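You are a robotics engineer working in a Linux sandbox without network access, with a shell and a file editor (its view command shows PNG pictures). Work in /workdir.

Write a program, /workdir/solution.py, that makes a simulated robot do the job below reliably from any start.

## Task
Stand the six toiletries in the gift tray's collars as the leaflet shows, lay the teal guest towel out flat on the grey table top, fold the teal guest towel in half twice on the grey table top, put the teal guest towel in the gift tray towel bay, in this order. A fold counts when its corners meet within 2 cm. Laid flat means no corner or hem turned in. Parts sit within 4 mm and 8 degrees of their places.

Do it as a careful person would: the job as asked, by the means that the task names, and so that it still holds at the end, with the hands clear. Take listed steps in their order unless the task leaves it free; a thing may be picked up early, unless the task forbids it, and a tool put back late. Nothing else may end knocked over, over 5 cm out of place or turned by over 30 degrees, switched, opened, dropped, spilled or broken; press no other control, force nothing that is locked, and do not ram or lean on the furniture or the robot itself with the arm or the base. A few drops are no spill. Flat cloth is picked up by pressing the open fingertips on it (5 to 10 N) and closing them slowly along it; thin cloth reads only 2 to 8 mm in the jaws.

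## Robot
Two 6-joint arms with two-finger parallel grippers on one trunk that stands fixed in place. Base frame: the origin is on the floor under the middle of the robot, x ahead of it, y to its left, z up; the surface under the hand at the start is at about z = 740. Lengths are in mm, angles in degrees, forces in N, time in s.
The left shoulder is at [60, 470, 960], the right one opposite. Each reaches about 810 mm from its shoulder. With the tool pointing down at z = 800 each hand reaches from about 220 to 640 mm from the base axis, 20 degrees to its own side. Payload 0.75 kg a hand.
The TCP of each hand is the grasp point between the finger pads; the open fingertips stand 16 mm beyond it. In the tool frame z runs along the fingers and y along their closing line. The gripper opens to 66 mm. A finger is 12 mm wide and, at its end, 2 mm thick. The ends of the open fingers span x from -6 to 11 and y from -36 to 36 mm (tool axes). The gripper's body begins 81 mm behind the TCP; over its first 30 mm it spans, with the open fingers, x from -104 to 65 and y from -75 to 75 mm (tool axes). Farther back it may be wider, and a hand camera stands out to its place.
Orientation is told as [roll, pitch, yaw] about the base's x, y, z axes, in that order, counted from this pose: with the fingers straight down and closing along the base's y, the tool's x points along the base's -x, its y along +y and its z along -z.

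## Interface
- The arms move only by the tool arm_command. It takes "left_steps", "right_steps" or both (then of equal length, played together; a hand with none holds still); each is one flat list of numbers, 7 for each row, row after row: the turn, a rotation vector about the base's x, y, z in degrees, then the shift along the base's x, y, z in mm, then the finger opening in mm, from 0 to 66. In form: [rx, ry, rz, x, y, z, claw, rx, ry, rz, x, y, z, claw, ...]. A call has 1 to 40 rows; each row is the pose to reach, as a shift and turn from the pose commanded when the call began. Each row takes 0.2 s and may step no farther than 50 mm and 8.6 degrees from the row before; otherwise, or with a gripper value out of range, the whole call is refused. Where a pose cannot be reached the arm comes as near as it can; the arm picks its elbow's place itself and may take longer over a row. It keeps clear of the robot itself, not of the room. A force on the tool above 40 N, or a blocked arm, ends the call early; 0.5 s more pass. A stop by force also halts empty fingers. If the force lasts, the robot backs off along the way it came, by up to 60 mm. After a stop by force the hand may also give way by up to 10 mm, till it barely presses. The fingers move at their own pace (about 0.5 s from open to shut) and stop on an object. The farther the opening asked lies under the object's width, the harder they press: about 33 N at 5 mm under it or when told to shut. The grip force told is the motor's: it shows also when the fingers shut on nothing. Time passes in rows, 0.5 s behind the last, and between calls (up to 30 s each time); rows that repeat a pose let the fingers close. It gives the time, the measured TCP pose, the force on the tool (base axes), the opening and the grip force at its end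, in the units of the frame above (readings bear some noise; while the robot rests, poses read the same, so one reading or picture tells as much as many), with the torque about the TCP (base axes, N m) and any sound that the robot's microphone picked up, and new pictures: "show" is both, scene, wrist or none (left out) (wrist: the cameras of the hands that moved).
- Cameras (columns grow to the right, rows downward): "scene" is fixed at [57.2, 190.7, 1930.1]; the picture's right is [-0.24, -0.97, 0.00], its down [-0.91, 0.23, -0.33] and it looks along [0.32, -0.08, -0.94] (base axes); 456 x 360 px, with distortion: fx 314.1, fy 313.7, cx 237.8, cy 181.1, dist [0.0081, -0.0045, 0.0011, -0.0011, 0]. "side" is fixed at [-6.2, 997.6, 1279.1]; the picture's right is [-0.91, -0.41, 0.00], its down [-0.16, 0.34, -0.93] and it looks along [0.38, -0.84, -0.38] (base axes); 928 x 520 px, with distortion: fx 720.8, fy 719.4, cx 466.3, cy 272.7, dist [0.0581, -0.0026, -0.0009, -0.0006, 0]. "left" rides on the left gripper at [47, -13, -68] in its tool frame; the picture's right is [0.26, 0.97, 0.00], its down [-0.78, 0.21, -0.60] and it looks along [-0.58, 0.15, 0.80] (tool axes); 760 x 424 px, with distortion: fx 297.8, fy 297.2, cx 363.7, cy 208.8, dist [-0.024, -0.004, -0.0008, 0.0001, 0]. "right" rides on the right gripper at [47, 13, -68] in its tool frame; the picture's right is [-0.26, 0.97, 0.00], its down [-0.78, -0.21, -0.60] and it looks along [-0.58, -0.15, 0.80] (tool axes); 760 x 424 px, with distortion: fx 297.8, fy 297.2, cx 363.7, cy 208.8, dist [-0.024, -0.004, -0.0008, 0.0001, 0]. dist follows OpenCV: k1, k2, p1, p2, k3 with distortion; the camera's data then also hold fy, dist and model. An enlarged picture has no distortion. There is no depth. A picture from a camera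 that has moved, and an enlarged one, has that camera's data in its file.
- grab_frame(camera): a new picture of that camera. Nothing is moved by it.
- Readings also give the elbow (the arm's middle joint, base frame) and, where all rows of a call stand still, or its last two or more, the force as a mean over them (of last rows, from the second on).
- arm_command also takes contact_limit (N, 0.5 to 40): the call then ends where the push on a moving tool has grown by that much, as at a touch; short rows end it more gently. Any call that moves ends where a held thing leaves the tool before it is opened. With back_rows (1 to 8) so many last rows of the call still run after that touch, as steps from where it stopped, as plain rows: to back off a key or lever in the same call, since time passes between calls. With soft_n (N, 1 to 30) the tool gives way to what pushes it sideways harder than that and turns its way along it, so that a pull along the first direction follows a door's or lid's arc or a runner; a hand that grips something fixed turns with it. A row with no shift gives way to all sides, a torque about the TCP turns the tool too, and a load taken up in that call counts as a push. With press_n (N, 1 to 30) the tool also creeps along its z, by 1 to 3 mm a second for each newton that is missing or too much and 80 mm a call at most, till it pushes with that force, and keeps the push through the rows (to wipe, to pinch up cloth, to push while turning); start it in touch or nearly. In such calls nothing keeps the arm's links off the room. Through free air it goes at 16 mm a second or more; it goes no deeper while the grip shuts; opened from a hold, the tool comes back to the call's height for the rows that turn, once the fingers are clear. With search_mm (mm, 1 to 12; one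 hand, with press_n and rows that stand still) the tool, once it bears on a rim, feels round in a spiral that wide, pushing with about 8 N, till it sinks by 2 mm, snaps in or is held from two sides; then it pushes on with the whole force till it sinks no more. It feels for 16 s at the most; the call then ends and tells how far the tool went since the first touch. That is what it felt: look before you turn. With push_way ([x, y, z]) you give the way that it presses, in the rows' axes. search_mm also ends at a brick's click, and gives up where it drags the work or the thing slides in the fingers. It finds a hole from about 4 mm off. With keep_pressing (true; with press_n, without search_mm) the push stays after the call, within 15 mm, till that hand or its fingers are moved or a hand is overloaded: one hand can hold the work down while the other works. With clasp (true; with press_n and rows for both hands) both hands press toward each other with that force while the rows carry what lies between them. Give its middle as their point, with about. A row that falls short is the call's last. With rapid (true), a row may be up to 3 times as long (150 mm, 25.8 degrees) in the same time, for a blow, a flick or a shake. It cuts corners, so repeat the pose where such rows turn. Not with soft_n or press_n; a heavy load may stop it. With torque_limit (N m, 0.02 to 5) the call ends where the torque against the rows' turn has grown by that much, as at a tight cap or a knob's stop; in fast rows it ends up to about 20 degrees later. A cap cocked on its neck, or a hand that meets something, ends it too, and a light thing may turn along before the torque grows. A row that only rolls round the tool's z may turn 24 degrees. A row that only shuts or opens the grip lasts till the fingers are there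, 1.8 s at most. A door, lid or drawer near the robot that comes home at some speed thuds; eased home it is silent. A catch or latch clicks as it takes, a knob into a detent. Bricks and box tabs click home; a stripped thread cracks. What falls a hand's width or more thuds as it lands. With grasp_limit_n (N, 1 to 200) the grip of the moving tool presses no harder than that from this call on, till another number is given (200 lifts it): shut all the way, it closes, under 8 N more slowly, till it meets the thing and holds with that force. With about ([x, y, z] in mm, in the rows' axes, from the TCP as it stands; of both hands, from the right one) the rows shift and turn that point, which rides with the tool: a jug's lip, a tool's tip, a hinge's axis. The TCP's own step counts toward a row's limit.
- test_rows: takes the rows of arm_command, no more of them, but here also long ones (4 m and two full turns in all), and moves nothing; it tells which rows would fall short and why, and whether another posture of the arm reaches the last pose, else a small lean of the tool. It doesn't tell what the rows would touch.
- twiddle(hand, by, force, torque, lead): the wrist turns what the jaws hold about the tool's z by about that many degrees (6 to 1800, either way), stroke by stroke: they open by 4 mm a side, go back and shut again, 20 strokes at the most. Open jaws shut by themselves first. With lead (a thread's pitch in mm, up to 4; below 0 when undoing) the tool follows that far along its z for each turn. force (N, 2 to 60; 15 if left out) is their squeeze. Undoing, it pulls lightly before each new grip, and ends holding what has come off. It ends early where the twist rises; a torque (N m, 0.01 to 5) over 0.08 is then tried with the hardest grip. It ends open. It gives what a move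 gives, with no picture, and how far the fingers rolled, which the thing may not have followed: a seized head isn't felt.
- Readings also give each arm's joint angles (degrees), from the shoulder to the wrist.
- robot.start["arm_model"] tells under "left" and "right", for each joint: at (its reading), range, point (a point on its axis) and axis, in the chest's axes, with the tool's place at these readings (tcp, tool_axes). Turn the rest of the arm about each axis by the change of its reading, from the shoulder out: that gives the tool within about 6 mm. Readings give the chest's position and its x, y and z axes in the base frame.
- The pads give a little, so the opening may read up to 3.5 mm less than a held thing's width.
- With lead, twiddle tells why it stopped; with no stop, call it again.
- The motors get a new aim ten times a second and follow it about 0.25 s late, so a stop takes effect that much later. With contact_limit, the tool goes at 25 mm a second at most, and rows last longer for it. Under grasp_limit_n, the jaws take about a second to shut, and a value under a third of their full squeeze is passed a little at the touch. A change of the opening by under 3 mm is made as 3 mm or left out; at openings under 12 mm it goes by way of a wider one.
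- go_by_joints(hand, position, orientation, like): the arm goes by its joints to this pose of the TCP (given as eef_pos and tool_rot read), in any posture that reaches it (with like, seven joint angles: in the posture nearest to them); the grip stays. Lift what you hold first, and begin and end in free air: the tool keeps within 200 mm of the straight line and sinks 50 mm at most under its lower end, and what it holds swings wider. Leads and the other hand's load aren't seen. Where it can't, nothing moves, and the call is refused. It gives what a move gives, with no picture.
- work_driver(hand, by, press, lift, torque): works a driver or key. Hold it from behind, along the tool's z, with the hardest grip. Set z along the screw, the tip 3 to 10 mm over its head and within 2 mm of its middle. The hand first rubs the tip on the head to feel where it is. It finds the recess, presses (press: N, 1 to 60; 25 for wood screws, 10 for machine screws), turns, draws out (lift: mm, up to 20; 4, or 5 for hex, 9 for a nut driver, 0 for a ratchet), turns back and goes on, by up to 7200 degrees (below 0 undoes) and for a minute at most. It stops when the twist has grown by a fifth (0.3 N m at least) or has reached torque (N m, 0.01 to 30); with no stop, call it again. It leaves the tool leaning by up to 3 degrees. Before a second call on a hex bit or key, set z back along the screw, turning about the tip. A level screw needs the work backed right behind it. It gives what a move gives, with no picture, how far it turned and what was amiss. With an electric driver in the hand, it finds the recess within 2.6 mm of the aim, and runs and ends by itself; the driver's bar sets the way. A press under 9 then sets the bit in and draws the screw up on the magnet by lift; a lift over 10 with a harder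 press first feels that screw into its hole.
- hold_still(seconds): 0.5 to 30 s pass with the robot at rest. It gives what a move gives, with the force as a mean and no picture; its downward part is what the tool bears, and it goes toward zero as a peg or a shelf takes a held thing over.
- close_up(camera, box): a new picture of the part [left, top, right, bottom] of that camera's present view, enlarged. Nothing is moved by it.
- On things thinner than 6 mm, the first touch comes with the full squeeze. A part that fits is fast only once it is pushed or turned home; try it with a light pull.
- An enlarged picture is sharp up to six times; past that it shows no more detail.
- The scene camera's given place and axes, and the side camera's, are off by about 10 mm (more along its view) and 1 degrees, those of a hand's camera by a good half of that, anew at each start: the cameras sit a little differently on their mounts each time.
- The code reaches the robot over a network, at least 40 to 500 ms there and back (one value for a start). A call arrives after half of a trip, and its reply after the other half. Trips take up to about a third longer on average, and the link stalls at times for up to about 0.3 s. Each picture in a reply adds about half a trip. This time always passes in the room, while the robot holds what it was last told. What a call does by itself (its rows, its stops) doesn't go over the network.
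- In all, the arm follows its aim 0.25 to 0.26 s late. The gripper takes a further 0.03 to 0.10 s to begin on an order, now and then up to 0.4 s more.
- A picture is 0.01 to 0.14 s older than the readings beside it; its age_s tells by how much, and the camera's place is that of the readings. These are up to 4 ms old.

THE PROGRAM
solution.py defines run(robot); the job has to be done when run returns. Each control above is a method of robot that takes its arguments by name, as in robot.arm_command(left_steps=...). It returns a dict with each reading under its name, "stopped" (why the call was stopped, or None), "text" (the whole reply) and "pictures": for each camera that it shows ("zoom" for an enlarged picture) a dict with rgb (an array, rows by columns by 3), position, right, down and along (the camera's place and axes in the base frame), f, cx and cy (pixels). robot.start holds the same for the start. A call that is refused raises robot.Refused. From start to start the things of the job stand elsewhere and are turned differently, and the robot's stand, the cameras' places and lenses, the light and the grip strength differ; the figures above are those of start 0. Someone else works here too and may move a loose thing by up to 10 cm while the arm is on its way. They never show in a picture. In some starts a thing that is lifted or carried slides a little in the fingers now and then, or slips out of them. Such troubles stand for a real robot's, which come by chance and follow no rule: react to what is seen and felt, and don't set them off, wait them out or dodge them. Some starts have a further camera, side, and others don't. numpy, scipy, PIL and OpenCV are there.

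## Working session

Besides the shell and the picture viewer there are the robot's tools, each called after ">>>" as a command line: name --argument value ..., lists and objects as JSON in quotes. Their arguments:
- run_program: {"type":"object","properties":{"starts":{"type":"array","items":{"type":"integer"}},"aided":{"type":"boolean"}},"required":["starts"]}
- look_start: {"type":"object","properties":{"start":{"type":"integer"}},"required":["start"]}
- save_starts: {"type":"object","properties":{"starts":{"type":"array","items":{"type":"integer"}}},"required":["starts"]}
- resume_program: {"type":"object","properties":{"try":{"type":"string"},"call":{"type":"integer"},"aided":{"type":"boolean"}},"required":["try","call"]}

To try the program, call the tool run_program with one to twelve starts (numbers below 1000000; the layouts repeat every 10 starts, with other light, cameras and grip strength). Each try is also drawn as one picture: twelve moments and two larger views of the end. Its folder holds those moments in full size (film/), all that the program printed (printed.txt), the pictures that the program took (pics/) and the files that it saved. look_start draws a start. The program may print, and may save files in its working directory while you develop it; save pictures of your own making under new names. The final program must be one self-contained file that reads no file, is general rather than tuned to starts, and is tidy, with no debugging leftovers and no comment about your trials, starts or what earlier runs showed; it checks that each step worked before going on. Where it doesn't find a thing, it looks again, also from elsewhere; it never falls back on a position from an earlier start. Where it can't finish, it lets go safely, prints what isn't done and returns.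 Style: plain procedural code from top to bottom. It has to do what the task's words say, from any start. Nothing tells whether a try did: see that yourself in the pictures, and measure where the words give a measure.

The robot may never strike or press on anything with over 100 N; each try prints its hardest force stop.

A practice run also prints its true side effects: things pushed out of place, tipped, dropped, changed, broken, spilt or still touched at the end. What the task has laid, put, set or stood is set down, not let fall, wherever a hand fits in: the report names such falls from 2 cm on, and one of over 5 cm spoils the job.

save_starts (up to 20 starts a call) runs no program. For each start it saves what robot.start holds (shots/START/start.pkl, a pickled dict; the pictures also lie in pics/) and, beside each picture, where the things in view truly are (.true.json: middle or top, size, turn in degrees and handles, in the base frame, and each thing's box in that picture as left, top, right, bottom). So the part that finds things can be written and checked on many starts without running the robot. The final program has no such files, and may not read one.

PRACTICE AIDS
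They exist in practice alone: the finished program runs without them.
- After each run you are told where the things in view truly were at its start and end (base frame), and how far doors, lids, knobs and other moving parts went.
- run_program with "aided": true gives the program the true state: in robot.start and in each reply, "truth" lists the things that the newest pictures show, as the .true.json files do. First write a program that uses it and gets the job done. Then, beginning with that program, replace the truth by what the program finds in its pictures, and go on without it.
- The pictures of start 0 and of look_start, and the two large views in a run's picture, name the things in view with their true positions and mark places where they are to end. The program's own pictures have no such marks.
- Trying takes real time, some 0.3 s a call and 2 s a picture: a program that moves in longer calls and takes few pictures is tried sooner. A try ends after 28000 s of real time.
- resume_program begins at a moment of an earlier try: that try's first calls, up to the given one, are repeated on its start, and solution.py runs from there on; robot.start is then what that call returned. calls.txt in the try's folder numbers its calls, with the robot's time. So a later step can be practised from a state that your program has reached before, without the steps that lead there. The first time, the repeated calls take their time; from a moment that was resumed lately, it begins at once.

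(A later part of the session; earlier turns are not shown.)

```bash
cd /workdir && cat src/k_fold.py
```

```text
# ---------------------------------------------------------------- draping cloth that hangs by its crease
# A course lists the stages of the crease as (x in the frame where it is to lie, height, greatest lean of the hand).
# The more the hand leans, the less the plies slide on each other.

LEANS = (68, 60, 52, 44, 36, 28, 22, 14, 0)
ONTO_TABLE = [(-160, 154, 68), (-100, 124, 68), (-65, 87, 68), (-24, 32, 68), (0, 14, 68)]


def over_edge(distance):
    """The course that lowers the cloth beyond the table's edge, that far off, and draws it in over that edge."""
    start = [(-50, 180, 0), (-50, 60, 0), (10, 40, 22), (50, 30, 44), (130, 30, 60), (220, 30, 60)]
    return [(x - distance, z, lean) for x, z, lean in start] + [(x, 14, 52) for x in np.linspace(290 - distance, 0, 5)]


def can_be(hand, pose, points):
    return slack(hand, pose) > 3 and trunk_gap(hand, pose) > 0 and clearance(pose, hand_boxes(None, 12), points) > 12


def drape_path(hand, pose, source, target, course, points):
    """The poses in which a hand lifts the crease from the frame source and takes it through the course.
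    Gives (cost, poses); the cost is infinite if the arm cannot follow."""
    point, axes = chain(inverse(source), pose)
    spin = wrap(bearing(target[1][:, 0]) - bearing(source[1][:, 0]))

    def stage(middle, lean, share=1.0):
        return chain((middle, turn(Z * spin * share) @ source[1]), (point, turn(Y * lean * share) @ axes))

    leans, middles = [], [placed(target, np.array([x, 0, z])) for x, z, _ in course]
    for middle, (_, _, most) in zip(middles, course):
        leans.append(next((lean for lean in LEANS if lean <= most and can_be(hand, stage(middle, lean), points)), None))
        if leans[-1] is None:
            return np.inf, None
    lifted = raised(source, middles[0][2] + 20)[0]
    path = ([stage(lifted + share * (middles[0] + 20 * Z - lifted), leans[0], share) for share in np.linspace(0, 1, 5)]
            + [stage(middle, lean) for middle, lean in zip(middles, leans)])
    smooth = np.abs(np.diff([read_joints(hand, pose) for pose in path], axis=0)).max() < 75
    cost = np.mean([most - lean for (_, _, most), lean in zip(course, leans)])
    return cost if smooth and all(can_be(hand, pose, points) for pose in path[:5]) else np.inf, path


def plan_drape(poses, targets):
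    """For hands at these poses, the best of the (cost, frame, course) targets, as (frame, paths); None if there is none."""
    points, best = obstacles(heap=False), (np.inf, None)
    middle = np.mean([point for point, _ in poses.values()], axis=0)
    line = np.cross(Z, poses["left"][0] - poses["right"][0]) if len(poses) > 1 else poses["left"][1][:, 1]
    for cost, target, course in sorted(targets, key=lambda entry: entry[0]):
        yaw, paths, total = min(bearing(line), bearing(-line), key=lambda yaw: abs(wrap(yaw - bearing(target[1][:, 0])))), {}, cost
        total += abs(wrap(yaw - bearing(target[1][:, 0]))) / 45
        for hand in sorted(poses, reverse=True):
            if total < best[0]:
                more, paths[hand] = drape_path(hand, poses[hand], (middle, turn(Z * yaw)), target, course, points)
                total += more
        best = min(best, (total, (target, paths)), key=lambda entry: entry[0])
    return best[1]


def free_places(yaws, xs, ys, reach, half_width):
    """The frames, of these, at which cloth of that size can be drawn down on the bare table."""
    points = obstacles(heap=False)
    points, corners = points[points[:, 2] < TABLE + 45], block((-reach - 8, 10), (-half_width, half_width), (0,))
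    frames = [level_pose(values) for values in block(xs, ys, yaws)]
    return [frame for frame in frames if placed(frame, corners)[:, 0].min() > S["near edge"] + 5
            and not (np.abs(placed(inverse(frame), points)[:, :2] + [reach / 2 + 8, 0]) < [reach / 2 + 32, half_width + 15]).all(1).any()]


def leave_crease(hands, ahead):
    """Open the leaning hands with their leading fingers at rest, and take them off the cloth that trails behind them."""
    poses = {hand: hand_pose(hand) for hand in hands}
    backs = {hand: -axes[:, 1] * np.sign(axes[:, 1] @ ahead) for hand, (_, axes) in poses.items()}
    together(*({hand: shifted(hand, 3.7 * row * back) for hand, back in backs.items()} for row in range(1, 5)), widen=8)
    together(*({hand: (point + 16 * ahead + height * Z, axes) for hand, (point, axes) in poses.items()} for height in (30, 100)), pace=14)


def drape(target, paths):
    """Follow the paths and let the crease go; tells whether the hands kept it till then."""
    stages = [dict(zip(paths, poses)) for poses in zip(*paths.values())]
    together(*stages[:5], pace=20, rest=6)
    S["towel"] = at(placed(target, -75 * X), TABLE)
    if not all(has_cloth(hand) for hand in paths):
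        return False
    together(*stages[5:], pace=16)
    kept = all(has_cloth(hand) for hand in paths)
    leave_crease(paths, target[1][:, 0])
    return kept


# ---------------------------------------------------------------- folding

UPPER_SHORT = 8.0  # the first fold leaves the upper ply that much shorter, for the second one rolls it outward
TOWARD_HEMS = 12.0  # pinched that far off its middle, the second crease stays tight on the side of the corners

def take_crease(poses, ends, gape, plies):
    """Look closely at each hand's two ends of the cloth, and pinch it up midway between them; tells whether it was caught."""
    goals, push = dict(poses), 4 + 3 * plies
    for hand in HANDS:
        S["arm"][hand]["claw"] = gape
        if hand not in poses:
            park(hand)
    for i in (0, 1):
        views = {hand: (point + 0.6 * axes[:, 1] * (axes[:, 1] @ (ends[hand][i]["point"] - point)) + 38 * Z, axes)
                 for hand, (point, axes) in poses.items()}
        if i:
            together(views, pace=30)
        for hand in poses:
            if not i:
                travel(hand, within_reach(hand, views[hand]), pace=42)
            seen = sight_vertex(hand, ends[hand][i], TABLE + PLY * (plies - 0.3))
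            if seen is None:
                return False
            goals[hand] = goals[hand][0] + (seen - ends[hand][i]["point"]) / 2 + 1.5 * (plies - 1) * Z, goals[hand][1]
    together({hand: raised(goal, TABLE + 40) for hand, goal in goals.items()}, pace=30)
    come_down(goals, gape, plies, push)
    return gather({hand: 0 * X for hand in poses}, push)


def fold(poses, ends, gape, plies, targets):
    """Lift the cloth by the line midway between its ends, so that the halves hang together, and draw it down at
    one of the targets. Tells whether it got there."""
    if not plan_drape(poses, targets) or not take_crease(poses, ends, gape, plies):
        return False
    poses = {hand: hand_pose(hand) for hand in poses}
    if len(poses) > 1:
        taut = 3 * unit(poses["left"][0] - poses["right"][0])
        poses = {hand: (point + SIDE[hand] * taut, axes) for hand, (point, axes) in poses.items()}
    together({hand: (point + 45 * Z, axes) for hand, (point, axes) in poses.items()}, pace=12)
    plan = plan_drape(poses, targets)
    return bool(plan) and drape(*plan)


def fold_once(loop, hems):
    """Fold the flat towel in half, its long hems on each other; tells whether that was carried through."""
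    places = free_places((0, 170, 180, 190), np.arange(335, 456, 15), np.arange(35, 141, 15), 138, 178)
    targets = [(abs(wrap(bearing(axes[:, 0]), 180)) / 4 + length(point - [410, 110, TABLE]) / 30, (point, axes), ONTO_TABLE)
               for point, axes in places]
    poses = side_hold(loop, hems)
    plan = plan_drape(poses, targets)
    if not plan:
        return False
    S["open side"] = -np.sign(plan[0][1][0, 0]) * X
    poses = {hand: (point + UPPER_SHORT / 2 * S["open side"], axes) for hand, (point, axes) in poses.items()}
    targets = [target for target in targets if target[1][1][:, 0] @ S["open side"] < 0]
    return fold(poses, dict(left=hems[3]["ends"], right=hems[1]["ends"][::-1]), 40.0, 1, targets)


def fold_again(loop):
    """Fold the doubled towel end on end, and lay it in line with the towel bay, where the right hand can take its
    crease; tells whether that was carried through."""
    hems = oblong(loop)
    ends, sides = [midway(loop, hem) for hem in hems[1::2]], [midway(loop, hem) for hem in hems[::2]]
    along, middle = unit(ends[1]["point"] - ends[0]["point"]), (sides[0]["point"] + sides[1]["point"]) / 2
    middle += along * (((ends[0]["point"] + ends[1]["point"]) / 2 - middle) @ along)
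    middle += TOWARD_HEMS * unit(S["open side"] - along * (S["open side"] @ along))
    park("right")
    options = pinches("left", dict(point=middle, inward=np.cross(along, Z)), 0, ALONG)
    lane, targets = placed(S["tray"], BAY * X)[0] + TOWARD_HEMS * S["open side"][0], []
    for point, axes in free_places((-90,), lane + np.arange(-90, 61, 30), np.arange(10, 131, 20), 175, 80 + TOWARD_HEMS):
        spots = point + (SCOOP_ASIDE - TOWARD_HEMS) * S["open side"] + [12 * X, -12 * X - 20 * Y]
        effort = max(min([cost for cost, _ in scoops(dict(point=spot, inward=Y))] + [np.inf]) for spot in spots)
        targets.append((effort / 2 + abs(point[0] - lane) / 10, (point, axes), over_edge(S["left edge"] - point[1])))
    return bool(options) and fold(dict(left=options[0][1]), dict(left=ends), 60.0, 2, targets)


def lies_folded(loop, folds):
    """Whether the outline is that of the towel after so many folds, with no ply standing out."""
    excess = np.sort(cv2.minAreaRect(loop[:, :2].astype(np.float32))[1]) - [TOWEL[0] / 2, TOWEL[1] / folds]
    return (-22 < excess).all() and (excess < 24).all() and bool(oblong(loop) if folds == 1 else hems_of(loop))


# ---------------------------------------------------------------- into the tray

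RAMP = [(0, 52), (-50, 36)]
SCOOP_ASIDE = 0.0
SCOOP_BITE, SCOOP_HEIGHT = 42.0, 18.0  # where the inner finger presses on the four plies


def scoops(spot):
    """The poses in which the right hand can take the folded towel by this spot on its crease, the best first."""
    for dip in (40, 33):
        options = [(cost + 40 - dip, pose) for cost, pose in pinches("right", spot, SCOOP_BITE - 8, SQUARE_ON, dip)]
        if options and pinches("right", spot, SCOOP_BITE - 30, SQUARE_ON[::3], 17):
            return options
    return []


def scoop(spot, axes):
    """Take all four plies by their crease. The hand rolls toward these axes while it closes, so that the outer
    finger stays on the table and gets under the plies. Tells whether they were caught."""
    jaws = unit(axes[:, 1] * [1, 1, 0]) * np.sign(axes[:, 1] @ spot["inward"])
    steepest = np.degrees(np.arcsin(abs(axes[2, 1])))

    def rolled(inner, width):
        dip, hinge = min(np.degrees(np.arcsin(SCOOP_HEIGHT / width)), steepest), np.cross(jaws, Z)
        return inner - turn(hinge * dip) @ jaws * width / 2, turn(hinge * (dip - steepest)) @ axes

    point, start = rolled(spot["point"] + SCOOP_BITE * spot["inward"] + SCOOP_HEIGHT * Z, 62)
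    if not touch_cloth(dict(right=(point - 7 * Z, start)), dict(right=spot), 62.0, 4):
        return False
    inner = hand_pose("right")[0] + 31 * start[:, 1] * np.sign(start[:, 1] @ jaws)
    go("right", *(rolled(inner, width) for width in range(58, 25, -4)), widen=-4, press_n=8, push_way=[0, 0, -1])
    return gather(dict(right=jaws), 8)


def bay_path(pose, way):
    """The poses in which the right hand, from this one, draws the towel that trails behind it from that bearing
    along the table, over the tray's rim and into the towel bay."""
    point, axes = pose
    start = placed(inverse(S["tray"]), point)[1]
    in_line = np.clip(300, start - 110, start - 30)
    corners = [at(point, TABLE + 18)] + [placed(S["tray"], np.array([BAY + SCOOP_ASIDE * S["open side"][0], y, z])) for y, z in (
        (in_line, 24), (min(in_line - 30, 270), 56), *RAMP, (-70, 24))]
    tail, path = point - 105 * heading(way), [(corners[0], axes)]
    for first, last in zip(corners, corners[1:]):
        for spot in np.linspace(first, last, int(length(last - first) / 30) + 2)[1:]:
            tail = spot - 105 * heading(bearing(spot - tail))
            path.append((spot, turn(Z * wrap(bearing(spot - tail) - way)) @ axes))
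    return path


def put_in(loop):
    """Take the folded towel by its crease and draw it into the towel bay; tells whether it was taken."""
    park("left")
    regain_tray()
    hem, points = max(hems_of(loop), key=lambda hem: hem["inward"][1]), obstacles(heap=False)
    aside = SCOOP_ASIDE * np.sign(hem["along"] @ S["open side"]) * hem["along"]
    spot, way = moved(midway(loop, hem), aside, hem["inward"]), bearing(-hem["inward"])
    options = [pose for _, pose in scoops(spot) if all(
        slack("right", here) > 0 and clearance(here, hand_boxes(None, 12), points) > 1 for here in bay_path(pose, way)[1:])]
    if not options or not scoop(spot, options[0][1]):
        return False
    together(*(dict(right=pose) for pose in bay_path(hand_pose("right"), way)), pace=16)
    leave_crease(["right"], -S["tray"][1][:, 1])
    S["towel"] = at(placed(S["tray"], BAY * X), TABLE)
    return True


def lies_in_bay():
    """Whether the towel, seen from above, lies within the towel bay and has a quarter of its size."""
    regain_tray()
    cells = MAP_LOW + 2.0 * np.argwhere(towel_map([look("right")], TABLE + 28, 2.0))
    cells = placed(inverse(S["tray"]), np.insert(cells, 2, TABLE, axis=1))
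    return 0.17 < 4 * len(cells) / np.prod(TOWEL) < 0.34 and (np.abs(cells[:, :2] - [BAY, 0]) < [103, 138]).all()
```

```bash
cd /workdir && cat src/i_hold.py src/l_run.py
```

```text
# ---------------------------------------------------------------- holding cloth

ANY_WAY = block((0, 180), (0, -15, 15, -30, 30, -45, 45), (-30, -15, 0, 15, 30, 42))  # facing, askew and tilt of a pinch
ACROSS = block((-90, 90), np.arange(-40, 41, 10), (-15, 0, 15, 25, 33, 40))
ALONG = block((0, 180), (0,), np.arange(-35, 43, 7))  # pinches whose fingers close along a hem
SQUARE_ON = block((-90, 90), (0,), (0, -10, 10))  # pinches whose fingers close across it


def sight_vertex(hand, vertex, z):
    """Where the hand's camera has the vertex from close by; None if it is not there."""
    view, rim = look(hand), vertex["rim"]
    teal = np.minimum(tint(view["rgb"], TEAL, 2.0), 0.09) + np.where(behind_fingers(view), np.nan, 0).astype(np.float32)
    along = unit(rim[6:] - rim[:-6])
    pose, share, _ = fit_edges(view, (at(vertex["point"], z), np.eye(3)),
                               lambda _: [(teal, 0.02, rim[3:-3], along, np.cross(along, Z))],
                               (16, 10, 6, 4), [0.05, 0.05, 3, 12, 12, 0.05], within=3)
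    return at(pose[0], TABLE) if share > 0.4 else None


def yaw_of(hand):
    """Where the hand would face if it stood upright, counted on from where its arm points."""
    point, axes = hand_pose(hand)
    lean = np.cross(axes[:, 2], -Z)
    axes = turn(unit(lean) * np.degrees(np.arccos(-axes[2, 2]))) @ axes
    return facing(hand, point) + wrap(bearing(-axes[:, 0]) - facing(hand, point))


def leaning(hand, point, yaw, points):
    """The pose at the point, facing yaw, that leans no more than reach and room ask for."""
    outward, best = heading(facing(hand, point)), (-np.inf, None)
    for lean in range(0, 76, 5):
        for way in (outward, -X, X) if lean else (X,):
            pose = point, turn(np.cross(way, Z) * lean) @ attitude(yaw)
            margin = min(slack(hand, pose) - 10, trunk_gap(hand, pose) - 5, clearance(pose, hand_boxes(None, 10), points) - 12)
            best = max(best, (margin, pose), key=lambda entry: entry[0])
        if best[0] > 0:
            break
    return best[1]


def over(pose, height=70):
    """The pose from which the hand sees the spot that it is to pinch."""
    return pose[0] + height * Z + (0.2 * height) * unit(pose[1][:, 0] * [1, 1, 0]), pose[1]


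def pinches(hand, vertex, inset, ways=ANY_WAY, dip=0):
    """The poses in which the hand can pinch the cloth that far in from the vertex, as (cost, pose), the best first."""
    point, found = at(vertex["point"] + inset * vertex["inward"], TABLE + PLY), []
    points = np.r_[obstacles(heap=False), other_hand(hand)]
    for about, askew, tilt in ways:
        pose = point, turn(np.cross(vertex["inward"], Z) * dip) @ attitude(bearing(vertex["inward"]) + about + askew, tilt)
        spare = min(slack(hand, pose), slack(hand, over(pose)))
        if spare > 4 and min(trunk_gap(hand, pose), trunk_gap(hand, over(pose))) > 0:
            room = min(clearance(here, hand_boxes(None, 66), points) for here in (pose, over(pose)))
            if room > 5:
                found.append((abs(askew) / 15 + abs(tilt) / 20 + abs(read_joints(hand, pose)[5]) / 90
                              + max(0, 10 - spare) / 4 + max(0, 20 - room) / 8, pose))
    return sorted(found, key=lambda entry: entry[0])


def hands_apart(poses):
    """The gap between the two hands at these poses."""
    return clearance(poses["left"], hand_boxes(None, 66), placed(poses["right"], PALM_SKIN))


def two_pinches(pair, *how):
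    """The best poses for the left and the right hand on these two vertices, as (cost, poses); None if there are none."""
    options = [(a[0] + b[0], dict(left=a[1], right=b[1]))
               for b in pinches("right", pair["right"], *how)[:12] for a in pinches("left", pair["left"], *how)[:12]]
    for cost, poses in sorted(options, key=lambda entry: entry[0]):
        if hands_apart(poses) > 25 and hands_apart({hand: over(pose) for hand, pose in poses.items()}) > 15:
            return cost, poses
    return None


def best_pair(pairs, *how):
    """Of these (cost, spot, spot), the pair that the hands can best pinch, as (poses, spots); None if there is none."""
    best = np.inf, None
    for cost, *spots in sorted(pairs, key=lambda entry: entry[0]):
        pair = dict(zip(HANDS, sorted(spots, key=lambda spot: -spot["point"][1])))
        found = cost < best[0] and two_pinches(pair, *how)
        if found and cost + found[0] < best[0]:
            best = cost + found[0], (found[1], pair)
    return best[1]


def together(*stages, **options):
    """Take the hands through these stages, each of which has a pose for each hand; go on if cloth slips from one."""
    for _ in range(3):
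        stopped = move({hand: [stage[hand] for stage in stages] for hand in stages[0]}, **options)
        if "held thing" not in (stopped or ""):
            break
        gaps = [sum(length(pose[0] - hand_pose(hand)[0]) for hand, pose in stage.items()) for stage in stages]
        stages = stages[int(np.argmin(gaps)):]


def has_cloth(hand):
    return S["arm"][hand]["claw"] == 0 and opening(hand) > 1.0


def along_jaws(hand, way):
    """The part of a level direction that lies along the fingers' closing line."""
    line = unit(hand_pose(hand)[1][:, 1] * [1, 1, 0])
    return line * (line @ unit(way * [1, 1, 0]))


def press(slides, widths, push):
    """Press the fingertips on the cloth while they go through these openings and each hand follows them along its slide."""
    command(press_n=push, push_way=[0, 0, -1], **{hand + "_steps": [
        float(v) for width in widths for v in (0, 0, 0, *slide * (widths[0] - width) / 2, width)] for hand, slide in slides.items()})


def come_down(goals, gape, plies, push):
    """Set the fingertips, that far apart, on that many plies."""
    for hand in goals:
        S["arm"][hand]["claw"] = gape
    above = {hand: (point + (10 + PLY * plies) * Z, axes) for hand, (point, axes) in goals.items()}
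    together(above, pace=16)
    settle(above, within=2.5, tries=2)
    together(goals, pace=6)
    press({hand: 0 * X for hand in goals}, [gape] * 5, push)


def touch_cloth(goals, spots, gape, plies):
    """Look again at each hand's spot and press the open fingertips on the cloth there. Gives for each hand how far
    from its spot the inner finger is, or None if the cloth is not there."""
    for hand in HANDS:
        if hand not in goals and not has_cloth(hand):
            park(hand)
    try:
        for hand, pose in goals.items():
            S["arm"][hand]["claw"] = 66.0
            travel(hand, over(pose), pace=42)
    except GiveUp:
        return None
    seen = {hand: sight_vertex(hand, spots[hand], TABLE + PLY * (plies - 0.5)) for hand in goals}
    if any(point is None for point in seen.values()):
        return None
    come_down({hand: (point + seen[hand] - spots[hand]["point"] + 3 * (plies - 1) * Z, axes)
               for hand, (point, axes) in goals.items()}, gape, plies, 7 + (plies > 1))
    offsets = {}
    for hand in goals:
        tip = hand_pose(hand)[0]
        close = sight_vertex(hand, dict(spots[hand], point=seen[hand]), tip[2] + PLY * plies / 3)
        offsets[hand] = tip + gape / 2 * unit(along_jaws(hand, spots[hand]["inward"])) - (seen[hand] if close is None else close)
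    return offsets


def gather(slides, push):
    """Close the pressed fingertips along the cloth; tells whether all these hands caught it, and if not, lets go."""
    press(slides, [*np.linspace(S["arm"][next(iter(slides))]["claw"], 0, 9), 0], push)
    set_claws({hand: 0 for hand in slides})
    for hand in slides:
        S["arm"][hand]["lag"] = np.zeros(6)
    if all(has_cloth(hand) for hand in slides):
        return True
    release({hand: -slide for hand, slide in slides.items()})
    return False


def pinch(goals, spots, gape=40.0, plies=1):
    """Pinch the cloth up at each hand's spot. On several plies, and toward another hand, the inner finger stays
    where it is and pins the cloth. Gives how far from its spot that finger pressed, or None if nothing was caught."""
    offsets = touch_cloth(goals, spots, gape, plies)
    middle = np.mean([point for point, _ in goals.values()], axis=0)
    slides = {hand: spots[hand]["inward"] if plies > 1 else along_jaws(hand, middle - goals[hand][0]) for hand in goals}
    return offsets if offsets and gather(slides, 7 + (plies > 1)) else None


def choose_place():
    """Settle the flat towel's lane and the x of its near hem, so that the right hand can best reach its far hem."""
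    places = []
    for y, near, _ in block(np.arange(100, 161, 15), np.maximum((230, 221, 212), S["near edge"] + 12), (0,)):
        spots = [dict(point=np.array([near + TOWEL[0] + farther, y + aside - 150, TABLE]), inward=-X)
                 for farther, aside in ((-8, 0), (0, 0), (10, -8), (10, 8))]
        costs = [min([cost for cost, _ in pinches("right", spot, 8, ACROSS)] + [15]) for spot in spots]
        places.append((np.mean(costs) - near / 15, y, near))
    S["place"] = min(places)[1:]


def sweep(paths, spin=0.0, **options):
    """Take the fingertips, which hold cloth, through these points, and turn the hands by spin as far as they can."""
    points, poses = obstacles(heap=False), {}
    corners = {hand: [hand_pose(hand)[0], *path] for hand, path in paths.items()}
    counts = np.max([np.linalg.norm(np.diff(path, axis=0), axis=1) for path in corners.values()], axis=0) // 60 + 1
    for hand, path in corners.items():
        spots = np.concatenate([np.linspace(a, b, int(count) + 1)[1:] for a, b, count in zip(path, path[1:], counts)])
        ahead = facing(hand, path[-1])
        yaws = np.linspace(yaw_of(hand), np.clip(yaw_of(hand) + spin, ahead - 145, ahead + 145), len(spots) + 1)[1:]
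        poses[hand] = [leaning(hand, spot, yaw, points) for spot, yaw in zip(spots, yaws)]
    together(*(dict(zip(poses, stage)) for stage in zip(*poses.values())), **options)


def release(ways, comb=0, height=70):
    """Open the hands, each shifting its way so that the finger behind stays where it is. Let that finger comb
    the hem out by that many mm, and lift the hands off."""
    together(*({hand: shifted(hand, (4.5 * way + 0.7 * Z) * row) for hand, way in ways.items()} for row in range(1, 5)),
             widen=10.5)
    if comb:
        together({hand: shifted(hand, comb * way + 4 * Z) for hand, way in ways.items()}, pace=8)
    together({hand: shifted(hand, height * Z) for hand in ways}, pace=15)


def abreast(gap, *stages):
    """Paths for both hands, that far apart on either side of the towel's lane, through these (x, height)."""
    return {hand: [np.array([x, S["place"][0] + SIDE[hand] * gap / 2, TABLE + height]) for x, height in stages]
            for hand in HANDS}


def lift_abreast(gap, height):
    """Lift the cloth that both hands hold over the lane, turning them about their middle; tells whether both kept it."""
    left, right = (hand_pose(hand)[0] + 110 * Z for hand in HANDS)
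    (y, near), middle, span = S["place"], (left + right) / 2, left - right
    spin, shift = 90 - bearing(span), np.array([near + 110, y, TABLE + height]) - middle
    change = gap * heading(bearing(span)) - span
    sweep({hand: [middle + share * shift + SIDE[hand] * turn(Z * spin * share) @ (span + share * change) / 2
                  for share in (0, 0.25, 0.5, 0.75, 1)] for hand in HANDS}, spin, pace=26)
    return all(has_cloth(hand) for hand in HANDS)


def spread_out(gap, away):
    """Lift the cloth that both hands hold and draw it down on the table, away from the robot or toward it.
    Tells whether both hands kept it to the end."""
    y, near = S["place"]
    if away:
        start, end = near - 5, near + 278
        way = (start + 50, 220), (end - 30, 50)
    else:
        start, end = near + 302, near + 19
        way = (start - 85, 227), (end + 35, 50)
    if not lift_abreast(gap - 12, 360):
        return False
    sweep(abreast(gap, (start, 300), (start, 268)), pace=22, rest=5)
    if not all(has_cloth(hand) for hand in HANDS):
        return False
    sweep(abreast(gap, *way, (end, 12)), pace=30)
    release({hand: along_jaws(hand, SIDE[hand] * Y) for hand in HANDS})
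    S.update(towel=np.array([near + 150, y, TABLE]), laid=end)
    return True


# ---------------------------------------------------------------- the job

TOWEL_STEPS = ["lay the towel out flat", "fold the towel in half", "fold the towel in half again", "put the towel in its bay"]


def empty_hands():
    """Set down whatever either hand still holds."""
    for hand in HANDS:
        if hand in S["held"]:
            set_down(hand)
        elif has_cloth(hand):
            put_down(hand)


def pack_towel():
    """Take the towel through its steps, checking its outline before each. A step that leaves it as it was is
    tried again; one that spoils it, or that keeps failing, leads back to laying it flat."""
    S.update(towel=at(S["heap"].mean(0), TABLE) if len(S["heap"]) else np.array([400, 0, TABLE]), heap=np.empty((0, 3)))
    find_table_edges()
    park("left")
    choose_place()
    failures = 0
    for _ in range(40):
        if S["towel steps"] < 2:
            S["towel steps"] = 0
            loop, hems = lay_flat(least=int(failures > 1))
            S["towel steps"] = 1
            worked = fold_once(loop, hems)
        else:
            folds = S["towel steps"] - 1
            loop = survey_towel(2 * folds)[1]
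            if failures > 2 or not lies_folded(loop, folds):
                S["towel steps"], failures = 0, 0
                continue
            worked = fold_again(loop) if folds == 1 else put_in(loop) and lies_in_bay()
        empty_hands()
        S["towel steps"] += bool(worked)
        failures = 0 if worked else failures + 1
        if S["towel steps"] == len(TOWEL_STEPS):
            return
    raise GiveUp("the towel does not come to lie folded in its bay")


def stand_clear():
    """End with both hands empty, open and out of the way."""
    try:
        empty_hands()
        set_claws({hand: 66 for hand in HANDS})
        for hand in HANDS:
            park(hand)
    except (GiveUp, S["robot"].Refused):
        move({hand: [raised(hand_pose(hand), TABLE + 200)] for hand in HANDS if hand not in S["held"]})


def run(robot):
    S.clear()
    S.update({"leaflet": None, "item": {}, "heap": np.empty((0, 3)), "collar": {name: name for name in ITEMS},
              "packed": [], "ruled out": [], "failed poses": [], "misses": [],
              "towel steps": 0, "laid": 0.0, "dice": np.random.default_rng(0)})
    set_up_arms(robot)
    set_up_cameras(robot)
    learn_balance(view_of("scene", robot.start["pictures"]["scene"]))
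    try:
        learn_the_rig()
        take_stock()
        read_leaflet()
        for name in ITEMS:
            pack(name)
        pack_towel()
        for name in ITEMS:
            check_collars([name])
    except (GiveUp, robot.Refused) as trouble:
        print("Stopped:", trouble)
    stand_clear()
    undone = ["stand the %s in its collar" % name for name in ITEMS if name not in S["packed"]] + TOWEL_STEPS[S["towel steps"]:]
    print("Not done: " + "; ".join(undone) if undone else "All done.")
```

```bash
cd /workdir && cat src/h_cloth.py src/j_flat.py
```

```text
# ---------------------------------------------------------------- the towel's outline

TOWEL, PLY = (292.0, 351.0), 6.0


def outline_of(cloth, low, cell):
    """Points 2 mm apart around a map's patch, anticlockwise."""
    contour = max(cv2.findContours(cloth.astype(np.uint8), cv2.RETR_EXTERNAL, cv2.CHAIN_APPROX_NONE)[0], key=len)
    loop = low + cell * contour[:, 0, ::-1]
    loop = (np.roll(loop, 1, axis=0) + loop + np.roll(loop, -1, axis=0)) / 3
    loop = np.r_[loop, loop[:1]]
    way = np.r_[0, np.cumsum(np.linalg.norm(np.diff(loop, axis=0), axis=1))]
    marks = np.arange(0, way[-1], 2.0)
    return np.c_[np.interp(marks, way, loop[:, 0]), np.interp(marks, way, loop[:, 1]), np.full(len(marks), TABLE)]


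def area_of(loop):
    """The share of the whole towel's area that the outline holds."""
    return cv2.contourArea(loop[:, :2].astype(np.float32)) / np.prod(TOWEL)


def spot_on(loop, point, inward, reach=28):
    """The outline's spot nearest to the point, with the direction inward and that many points of the rim either side."""
    rim = np.roll(loop, reach - np.linalg.norm(loop - point, axis=1).argmin(), axis=0)[:2 * reach + 1]
    return dict(point=rim[reach], inward=inward, rim=rim - rim[reach])


def moved(spot, shift, inward):
    """A spot beside this one that is known by the same rim."""
    return dict(point=spot["point"] + shift, inward=inward, rim=spot["rim"] - shift)


def sharpened(vertex):
    """The vertex as the crossing of the two straight hems beside it, if it is a square corner."""
    arms = vertex["rim"][20::-1], vertex["rim"][36:]
    (a, b), (along_a, along_b) = (arm.mean(0) for arm in arms), (unit(arm[-7:].mean(0) - arm[:7].mean(0)) for arm in arms)
    sine = np.cross(along_b, along_a)[2]
    shift = a + along_a * np.cross(along_b, b - a)[2] / max(sine, 0.1)
    if sine < 0.93 or length(shift) > 11:
        return dict(vertex, square=False)
    steps = np.arange(0.0, 57, 2)[:, None]
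    return dict(vertex, square=True, point=vertex["point"] + shift, rim=np.r_[along_a * steps[:0:-1], along_b * steps])


def vertices(loop, bluntest=150):
    """The outline's convex spots, each also with its index and its angle."""
    ahead, behind = (np.roll(loop, shift, axis=0) - loop for shift in (-18, 18))
    angles = np.degrees(np.arctan2(np.cross(ahead, behind)[:, 2], np.sum(ahead * behind, 1))) % 360
    least = np.min([np.roll(angles, shift) for shift in range(-12, 13)], axis=0)
    return [sharpened(dict(spot_on(loop, loop[i], unit(unit(ahead[i]) + unit(behind[i]))), index=i, angle=angles[i]))
            for i in np.flatnonzero((angles == least) & (angles < bluntest))]


def hems_of(loop):
    """The straight stretches of the outline between two vertices, each with its ends, direction, length and bulge."""
    corners, hems = vertices(loop), []
    for first, last in zip(corners, corners[1:] + corners[:1]):
        run = np.roll(loop, -first["index"], axis=0)[:(last["index"] - first["index"]) % len(loop) + 1]
        span = last["point"] - first["point"]
        hem = dict(ends=(first, last), middle=run[len(run) // 2], along=unit(span), inward=np.cross(Z, unit(span)),
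                   length=length(span), bulge=np.abs(np.cross(run - first["point"], unit(span))[:, 2]).max())
        if hem["bulge"] < 22 and hem["length"] > 90:
            hems.append(hem)
    return hems


def oblong(loop):
    """The near, right, far and left hem, if the outline has four straight ones with square corners; else None."""
    hems = hems_of(loop)
    if len(hems) != 4 or not all(end["square"] for hem in hems for end in hem["ends"]):
        return None
    first = int(np.argmax([hem["inward"][0] for hem in hems]))
    return hems[first:] + hems[:first]


def shade(views, points, inward):
    """How much darker it is just outside the points than just inside them, as at a ply's edge that faces a camera."""
    darker = []
    for view in views:
        green = np.where(behind_fingers(view), np.nan, view["rgb"][..., 1]).astype(np.float32)
        outside, inside = (sample(green, project(view, points + offset * inward)) for offset in (-3, 6))
        darker.append(np.nan_to_num(1 - outside / (inside + 1)))
    return np.max(darker, axis=0)


def stand_off(middle):
    """Open both hands and take them high up on either side of the point, looking at it."""
    for hand in HANDS:
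        S["arm"][hand]["claw"] = 66.0
    move({hand: [raised(hand_pose(hand), 880)] for hand in HANDS}, pace=42)
    for hand in HANDS if middle[1] > 0 else HANDS[::-1]:
        y = np.clip(middle[1], -120, 150) + SIDE[hand] * 290
        travel(hand, (np.array([np.clip(middle[0] - 60, 290, 330), y, 1130]), attitude(-SIDE[hand] * 88, 10)), pace=42)


def survey_towel(plies=1):
    """Both hands' views of the towel, which lies in that many plies, and its outline."""
    for _ in range(3):
        stand_off(S["towel"])
        views = [look(hand) for hand in HANDS]
        cloth = towel_map(views, TABLE + PLY * plies / 2, 2.0)
        if cloth.sum() < 1000:
            cloth = towel_map([look("scene")], TABLE + PLY, 2.0)
            if cloth.sum() < 1000:
                break
            views = []
        last, S["towel"] = S["towel"], at(MAP_LOW + 2.0 * np.argwhere(cloth).mean(0), TABLE)
        if views and length(S["towel"] - last) < 110:
            return views, outline_of(cloth, MAP_LOW, 2.0)
    raise GiveUp("the towel is nowhere to be seen")


# ---------------------------------------------------------------- laying the towel flat

def hang(hand):
    """Lift the towel by the spot that the hand holds until it hangs free before the other hand's camera;
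    gives how far it reaches down."""
    here, other = hand_pose(hand)[0], OTHER[hand]
    top = np.array([S["place"][1] + 100, 60 - 60 * SIDE[hand], TABLE + 480])
    S["arm"][other]["claw"] = 66.0
    travel(other, (at(top - 330 * SIDE[hand] * Y, TABLE + 210), attitude(90 * SIDE[hand], 15)), pace=42)
    sweep({hand: [at(here, max(here[2], TABLE + 130)), at((here + top) / 2, TABLE + 440), top]}, pace=26, rest=5)
    view, S["towel"] = look(other), at(top, TABLE)
    depths = np.arange(230.0, 476, 3)
    plane = hand_pose(hand)[0] + block(np.arange(-110, 111, 3), (0,), -depths).reshape(-1, len(depths), 3)
    widths = (sample(tint(view["rgb"], TEAL, 2.0), project(view, plane)) > 0.035).sum(0)
    return depths[widths > 1].max(initial=230)


def lay_tail(hand, reach):
    """Lower the hanging towel to the hand's side, so that its lowest corner trails on the table."""
    top, aside = hand_pose(hand)[0], SIDE[hand] * Y
    sweep({hand: [at(top, TABLE + reach + 25), at(top + 120 * aside, TABLE + reach - 30),
                  at(top + 250 * aside, TABLE + max(reach - 150, 110))]}, pace=24)


def take_tail(hand):
    """Pinch the tip of the tail that lies before the hand; tells whether it was caught."""
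    cloth = towel_map([look(hand)], TABLE + PLY / 2, 2.0)
    tips = vertices(outline_of(cloth, MAP_LOW, 2.0), 165) if cloth.sum() > 500 else []
    for tip in sorted(tips, key=lambda tip: tip["angle"] / 4 - SIDE[hand] * tip["point"][1])[:1]:
        for _, pose in pinches(hand, tip, 18)[:1]:
            return bool(pinch({hand: pose}, {hand: tip}))
    return False


def spread_diagonal(hand):
    """Pass the towel from hand to hand, each taking the corner that hangs lowest, until they hold two
    opposite corners; then spread it, doubled along that diagonal."""
    for turn_number in range(6):
        reach = hang(hand)
        if not has_cloth(hand):
            return
        lay_tail(hand, reach)
        if not has_cloth(hand) or not take_tail(OTHER[hand]):
            continue
        if reach < 405 - 10 * turn_number:
            lift_abreast(min(reach - 50, 250), 400)
        elif spread_out(min(reach - 45, 390), True):
            return
        hand = OTHER[hand] if has_cloth(OTHER[hand]) else hand
    put_down(hand)


def put_down(hand):
    """Lower what the hand holds of the towel to the table, and let go."""
    y, near = S["place"]
    S["towel"] = np.array([near + 130, y - 50, TABLE])
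    sweep({hand: [at(S["towel"], max(hand_pose(hand)[0][2], TABLE + 150)), S["towel"] + 45 * Z]}, pace=20)
    release({hand: np.zeros(3)})


def take_anywhere(loop):
    """Pinch the towel at the sharpest vertex that a hand can reach, or farther in where it may lie in plies."""
    inset = 42 if len(hems_of(loop)) > 2 and area_of(loop) < 0.6 else S["dice"].uniform(20, 30)
    options = [(cost + vertex["angle"] / 15 + S["dice"].uniform(0, 2), hand, vertex, pose)
               for vertex in vertices(loop, 165) for hand in HANDS for cost, pose in pinches(hand, vertex, inset)[:1]]
    for _, hand, vertex, pose in sorted(options, key=lambda option: option[0])[:1]:
        pinch({hand: pose}, {hand: vertex})


def upper_hem(views, loop):
    """Where the towel lies doubled along a diagonal, a pair of spots on the long hem of the upper ply. That hem
    shows as a dark line from one end of the diagonal across the lower ply."""
    gaps = np.linalg.norm(loop[:, None] - loop, axis=2)
    tips, polygon = loop[list(np.unravel_index(gaps.argmax(), gaps.shape))], loop[:, :2].astype(np.float32)
    if gaps.max() < 400:
        return []
    ways, lines = np.arange(60.0, 356, 5), []
    for end, far_end in (tips, tips[::-1]):
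        side = np.sign(np.cross(far_end - end, loop.mean(0) - end)[2])
        for angle, offset, _ in block(np.arange(28, 58), np.arange(-21, 40, 3), (0,)):
            along = heading(bearing(far_end - end) + side * angle)
            inward = -side * np.cross(Z, along)
            lines.append((at(end + offset * inward, TABLE + 1.5 * PLY), along, inward))
    starts, alongs, inwards = (np.array(part)[:, None] for part in zip(*lines))
    points = starts + alongs * ways[:, None]
    depth = np.array([cv2.pointPolygonTest(polygon, (x, y), True) for x, y in points[:, ::4, :2].reshape(-1, 2)])
    depth = np.repeat(depth.reshape(len(lines), -1), 4, axis=1)[:, :len(ways)]
    dark = np.clip(shade(views, points, inwards) - 0.08, 0, 0.12) * np.where(depth > 14, 1, 0.3 * (depth > -8))
    best = dark.sum(1).argmax()
    start, along, inward = lines[best]
    last = ways[dark[best] > 0].max(initial=0)
    spots = []
    for way in (max(55, ways[(dark[best] > 0) & (depth[best] > -8)].min(initial=0) - 10), last - 25):
        point = at(start + way * along, TABLE)
        spot = spot_on(loop, point, inward, 36)
        spots.append(moved(spot, point - spot["point"], inward))
    return [(0, *spots)] if length(spots[0]["point"] - spots[1]["point"]) > 170 else []


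def hem_pairs(loop, hem):
    """Pairs of spots near the ends of a hem, with how much less good they are than its corners."""
    first, last = (end["point"] for end in hem["ends"])
    return [(a + b, spot_on(loop, first + (29 + 24 * a) * hem["along"], hem["inward"]),
             spot_on(loop, last - (29 + 24 * b) * hem["along"], hem["inward"]))
            for a in range(3) for b in range(3) if hem["length"] - 24 * (a + b) > 255]


def long_hems(loop):
    """Pairs of spots on the long hems; the hem that was held last is the likeliest to be turned in."""
    return [(cost + abs(TOWEL[1] - hem["length"]) / 15 + hem["bulge"] / 8 + 2 * (abs(hem["middle"][0] - S["laid"]) < 80)
             + 3 * abs(hem["along"][0]) + S["dice"].uniform(0, 1.5), a, b)
            for hem in hems_of(loop) for cost, a, b in hem_pairs(loop, hem) if np.ptp(loop @ hem["along"]) > TOWEL[1] - 28]


def spread_hem(poses, spots):
    """Pinch a hem with both hands, anew where one has caught a second ply, and spread the towel by it."""
    if not pinch(poses, spots):
        return False
    for _ in range(2):
        thick = [hand for hand in HANDS if opening(hand) > 6.2]
        if thick:
            goals = {hand: (at(hand_pose(hand)[0] + 7 * heading(S["dice"].uniform(0, 360)), TABLE + 1.5 * PLY), hand_pose(hand)[1])
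                     for hand in thick}
            release({hand: 0 * X for hand in thick}, height=15)
            come_down(goals, 30.0, 2, 7)
            if not gather({hand: 0 * X for hand in thick}, 7):
                return False
    span = hand_pose("left")[0] - hand_pose("right")[0]
    spread_out(length(span), np.cross(span, spots["left"]["inward"])[2] > 0)
    return True


def midway(loop, hem):
    """The spot in the middle of a hem, known by that hem and both its corners."""
    point = (hem["ends"][0]["point"] + hem["ends"][1]["point"]) / 2
    spot = spot_on(loop, point, hem["inward"], int(hem["length"] / 4) + 20)
    return moved(spot, ((point - spot["point"]) @ hem["along"]) * hem["along"], hem["inward"])


def side_hold(loop, hems):
    """The poses in which the hands can pinch the middles of the left and the right hem; None if there are none."""
    found = two_pinches(dict(left=midway(loop, hems[3]), right=midway(loop, hems[1])), 18, ALONG)
    return found and found[1]


def lies_flat(loop, hems):
    """Whether these four hems are those of the whole towel, lying as the folds need it."""
    y, near = S["place"]
    corners = np.array([hem["ends"][0]["point"] for hem in hems])
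    return (all(abs(hem["length"] - size) < 16 and hem["bulge"] < 12 for hem, size in zip(hems, TOWEL[::-1] * 2))
            and hems[0]["inward"][0] > 0.97 and corners[:, 0].min() > near - 22 and abs(corners[:, 1].mean() - y) < 45
            and side_hold(loop, hems))


def lay_flat(least):
    """Spread the towel, at least that often, until it lies flat; gives its outline and its hems."""
    passes, doubled = 0, False
    for attempt in range(40):
        views, loop = survey_towel()
        hems = oblong(loop)
        if attempt >= least and hems and lies_flat(loop, hems):
            return loop, hems
        pairs = long_hems(loop) if area_of(loop) > 0.68 else upper_hem(views, loop) if doubled else []
        hold = passes < 5 and best_pair(pairs, 18)
        passes = passes + 1 if hold else 0
        if not hold:
            take_anywhere(loop)
        elif spread_hem(*hold):
            doubled = False
        for hand in [hand for hand in HANDS if has_cloth(hand)][:1]:
            spread_diagonal(hand)
            passes, doubled = 0, True
    raise GiveUp("the towel does not come to lie flat")
```

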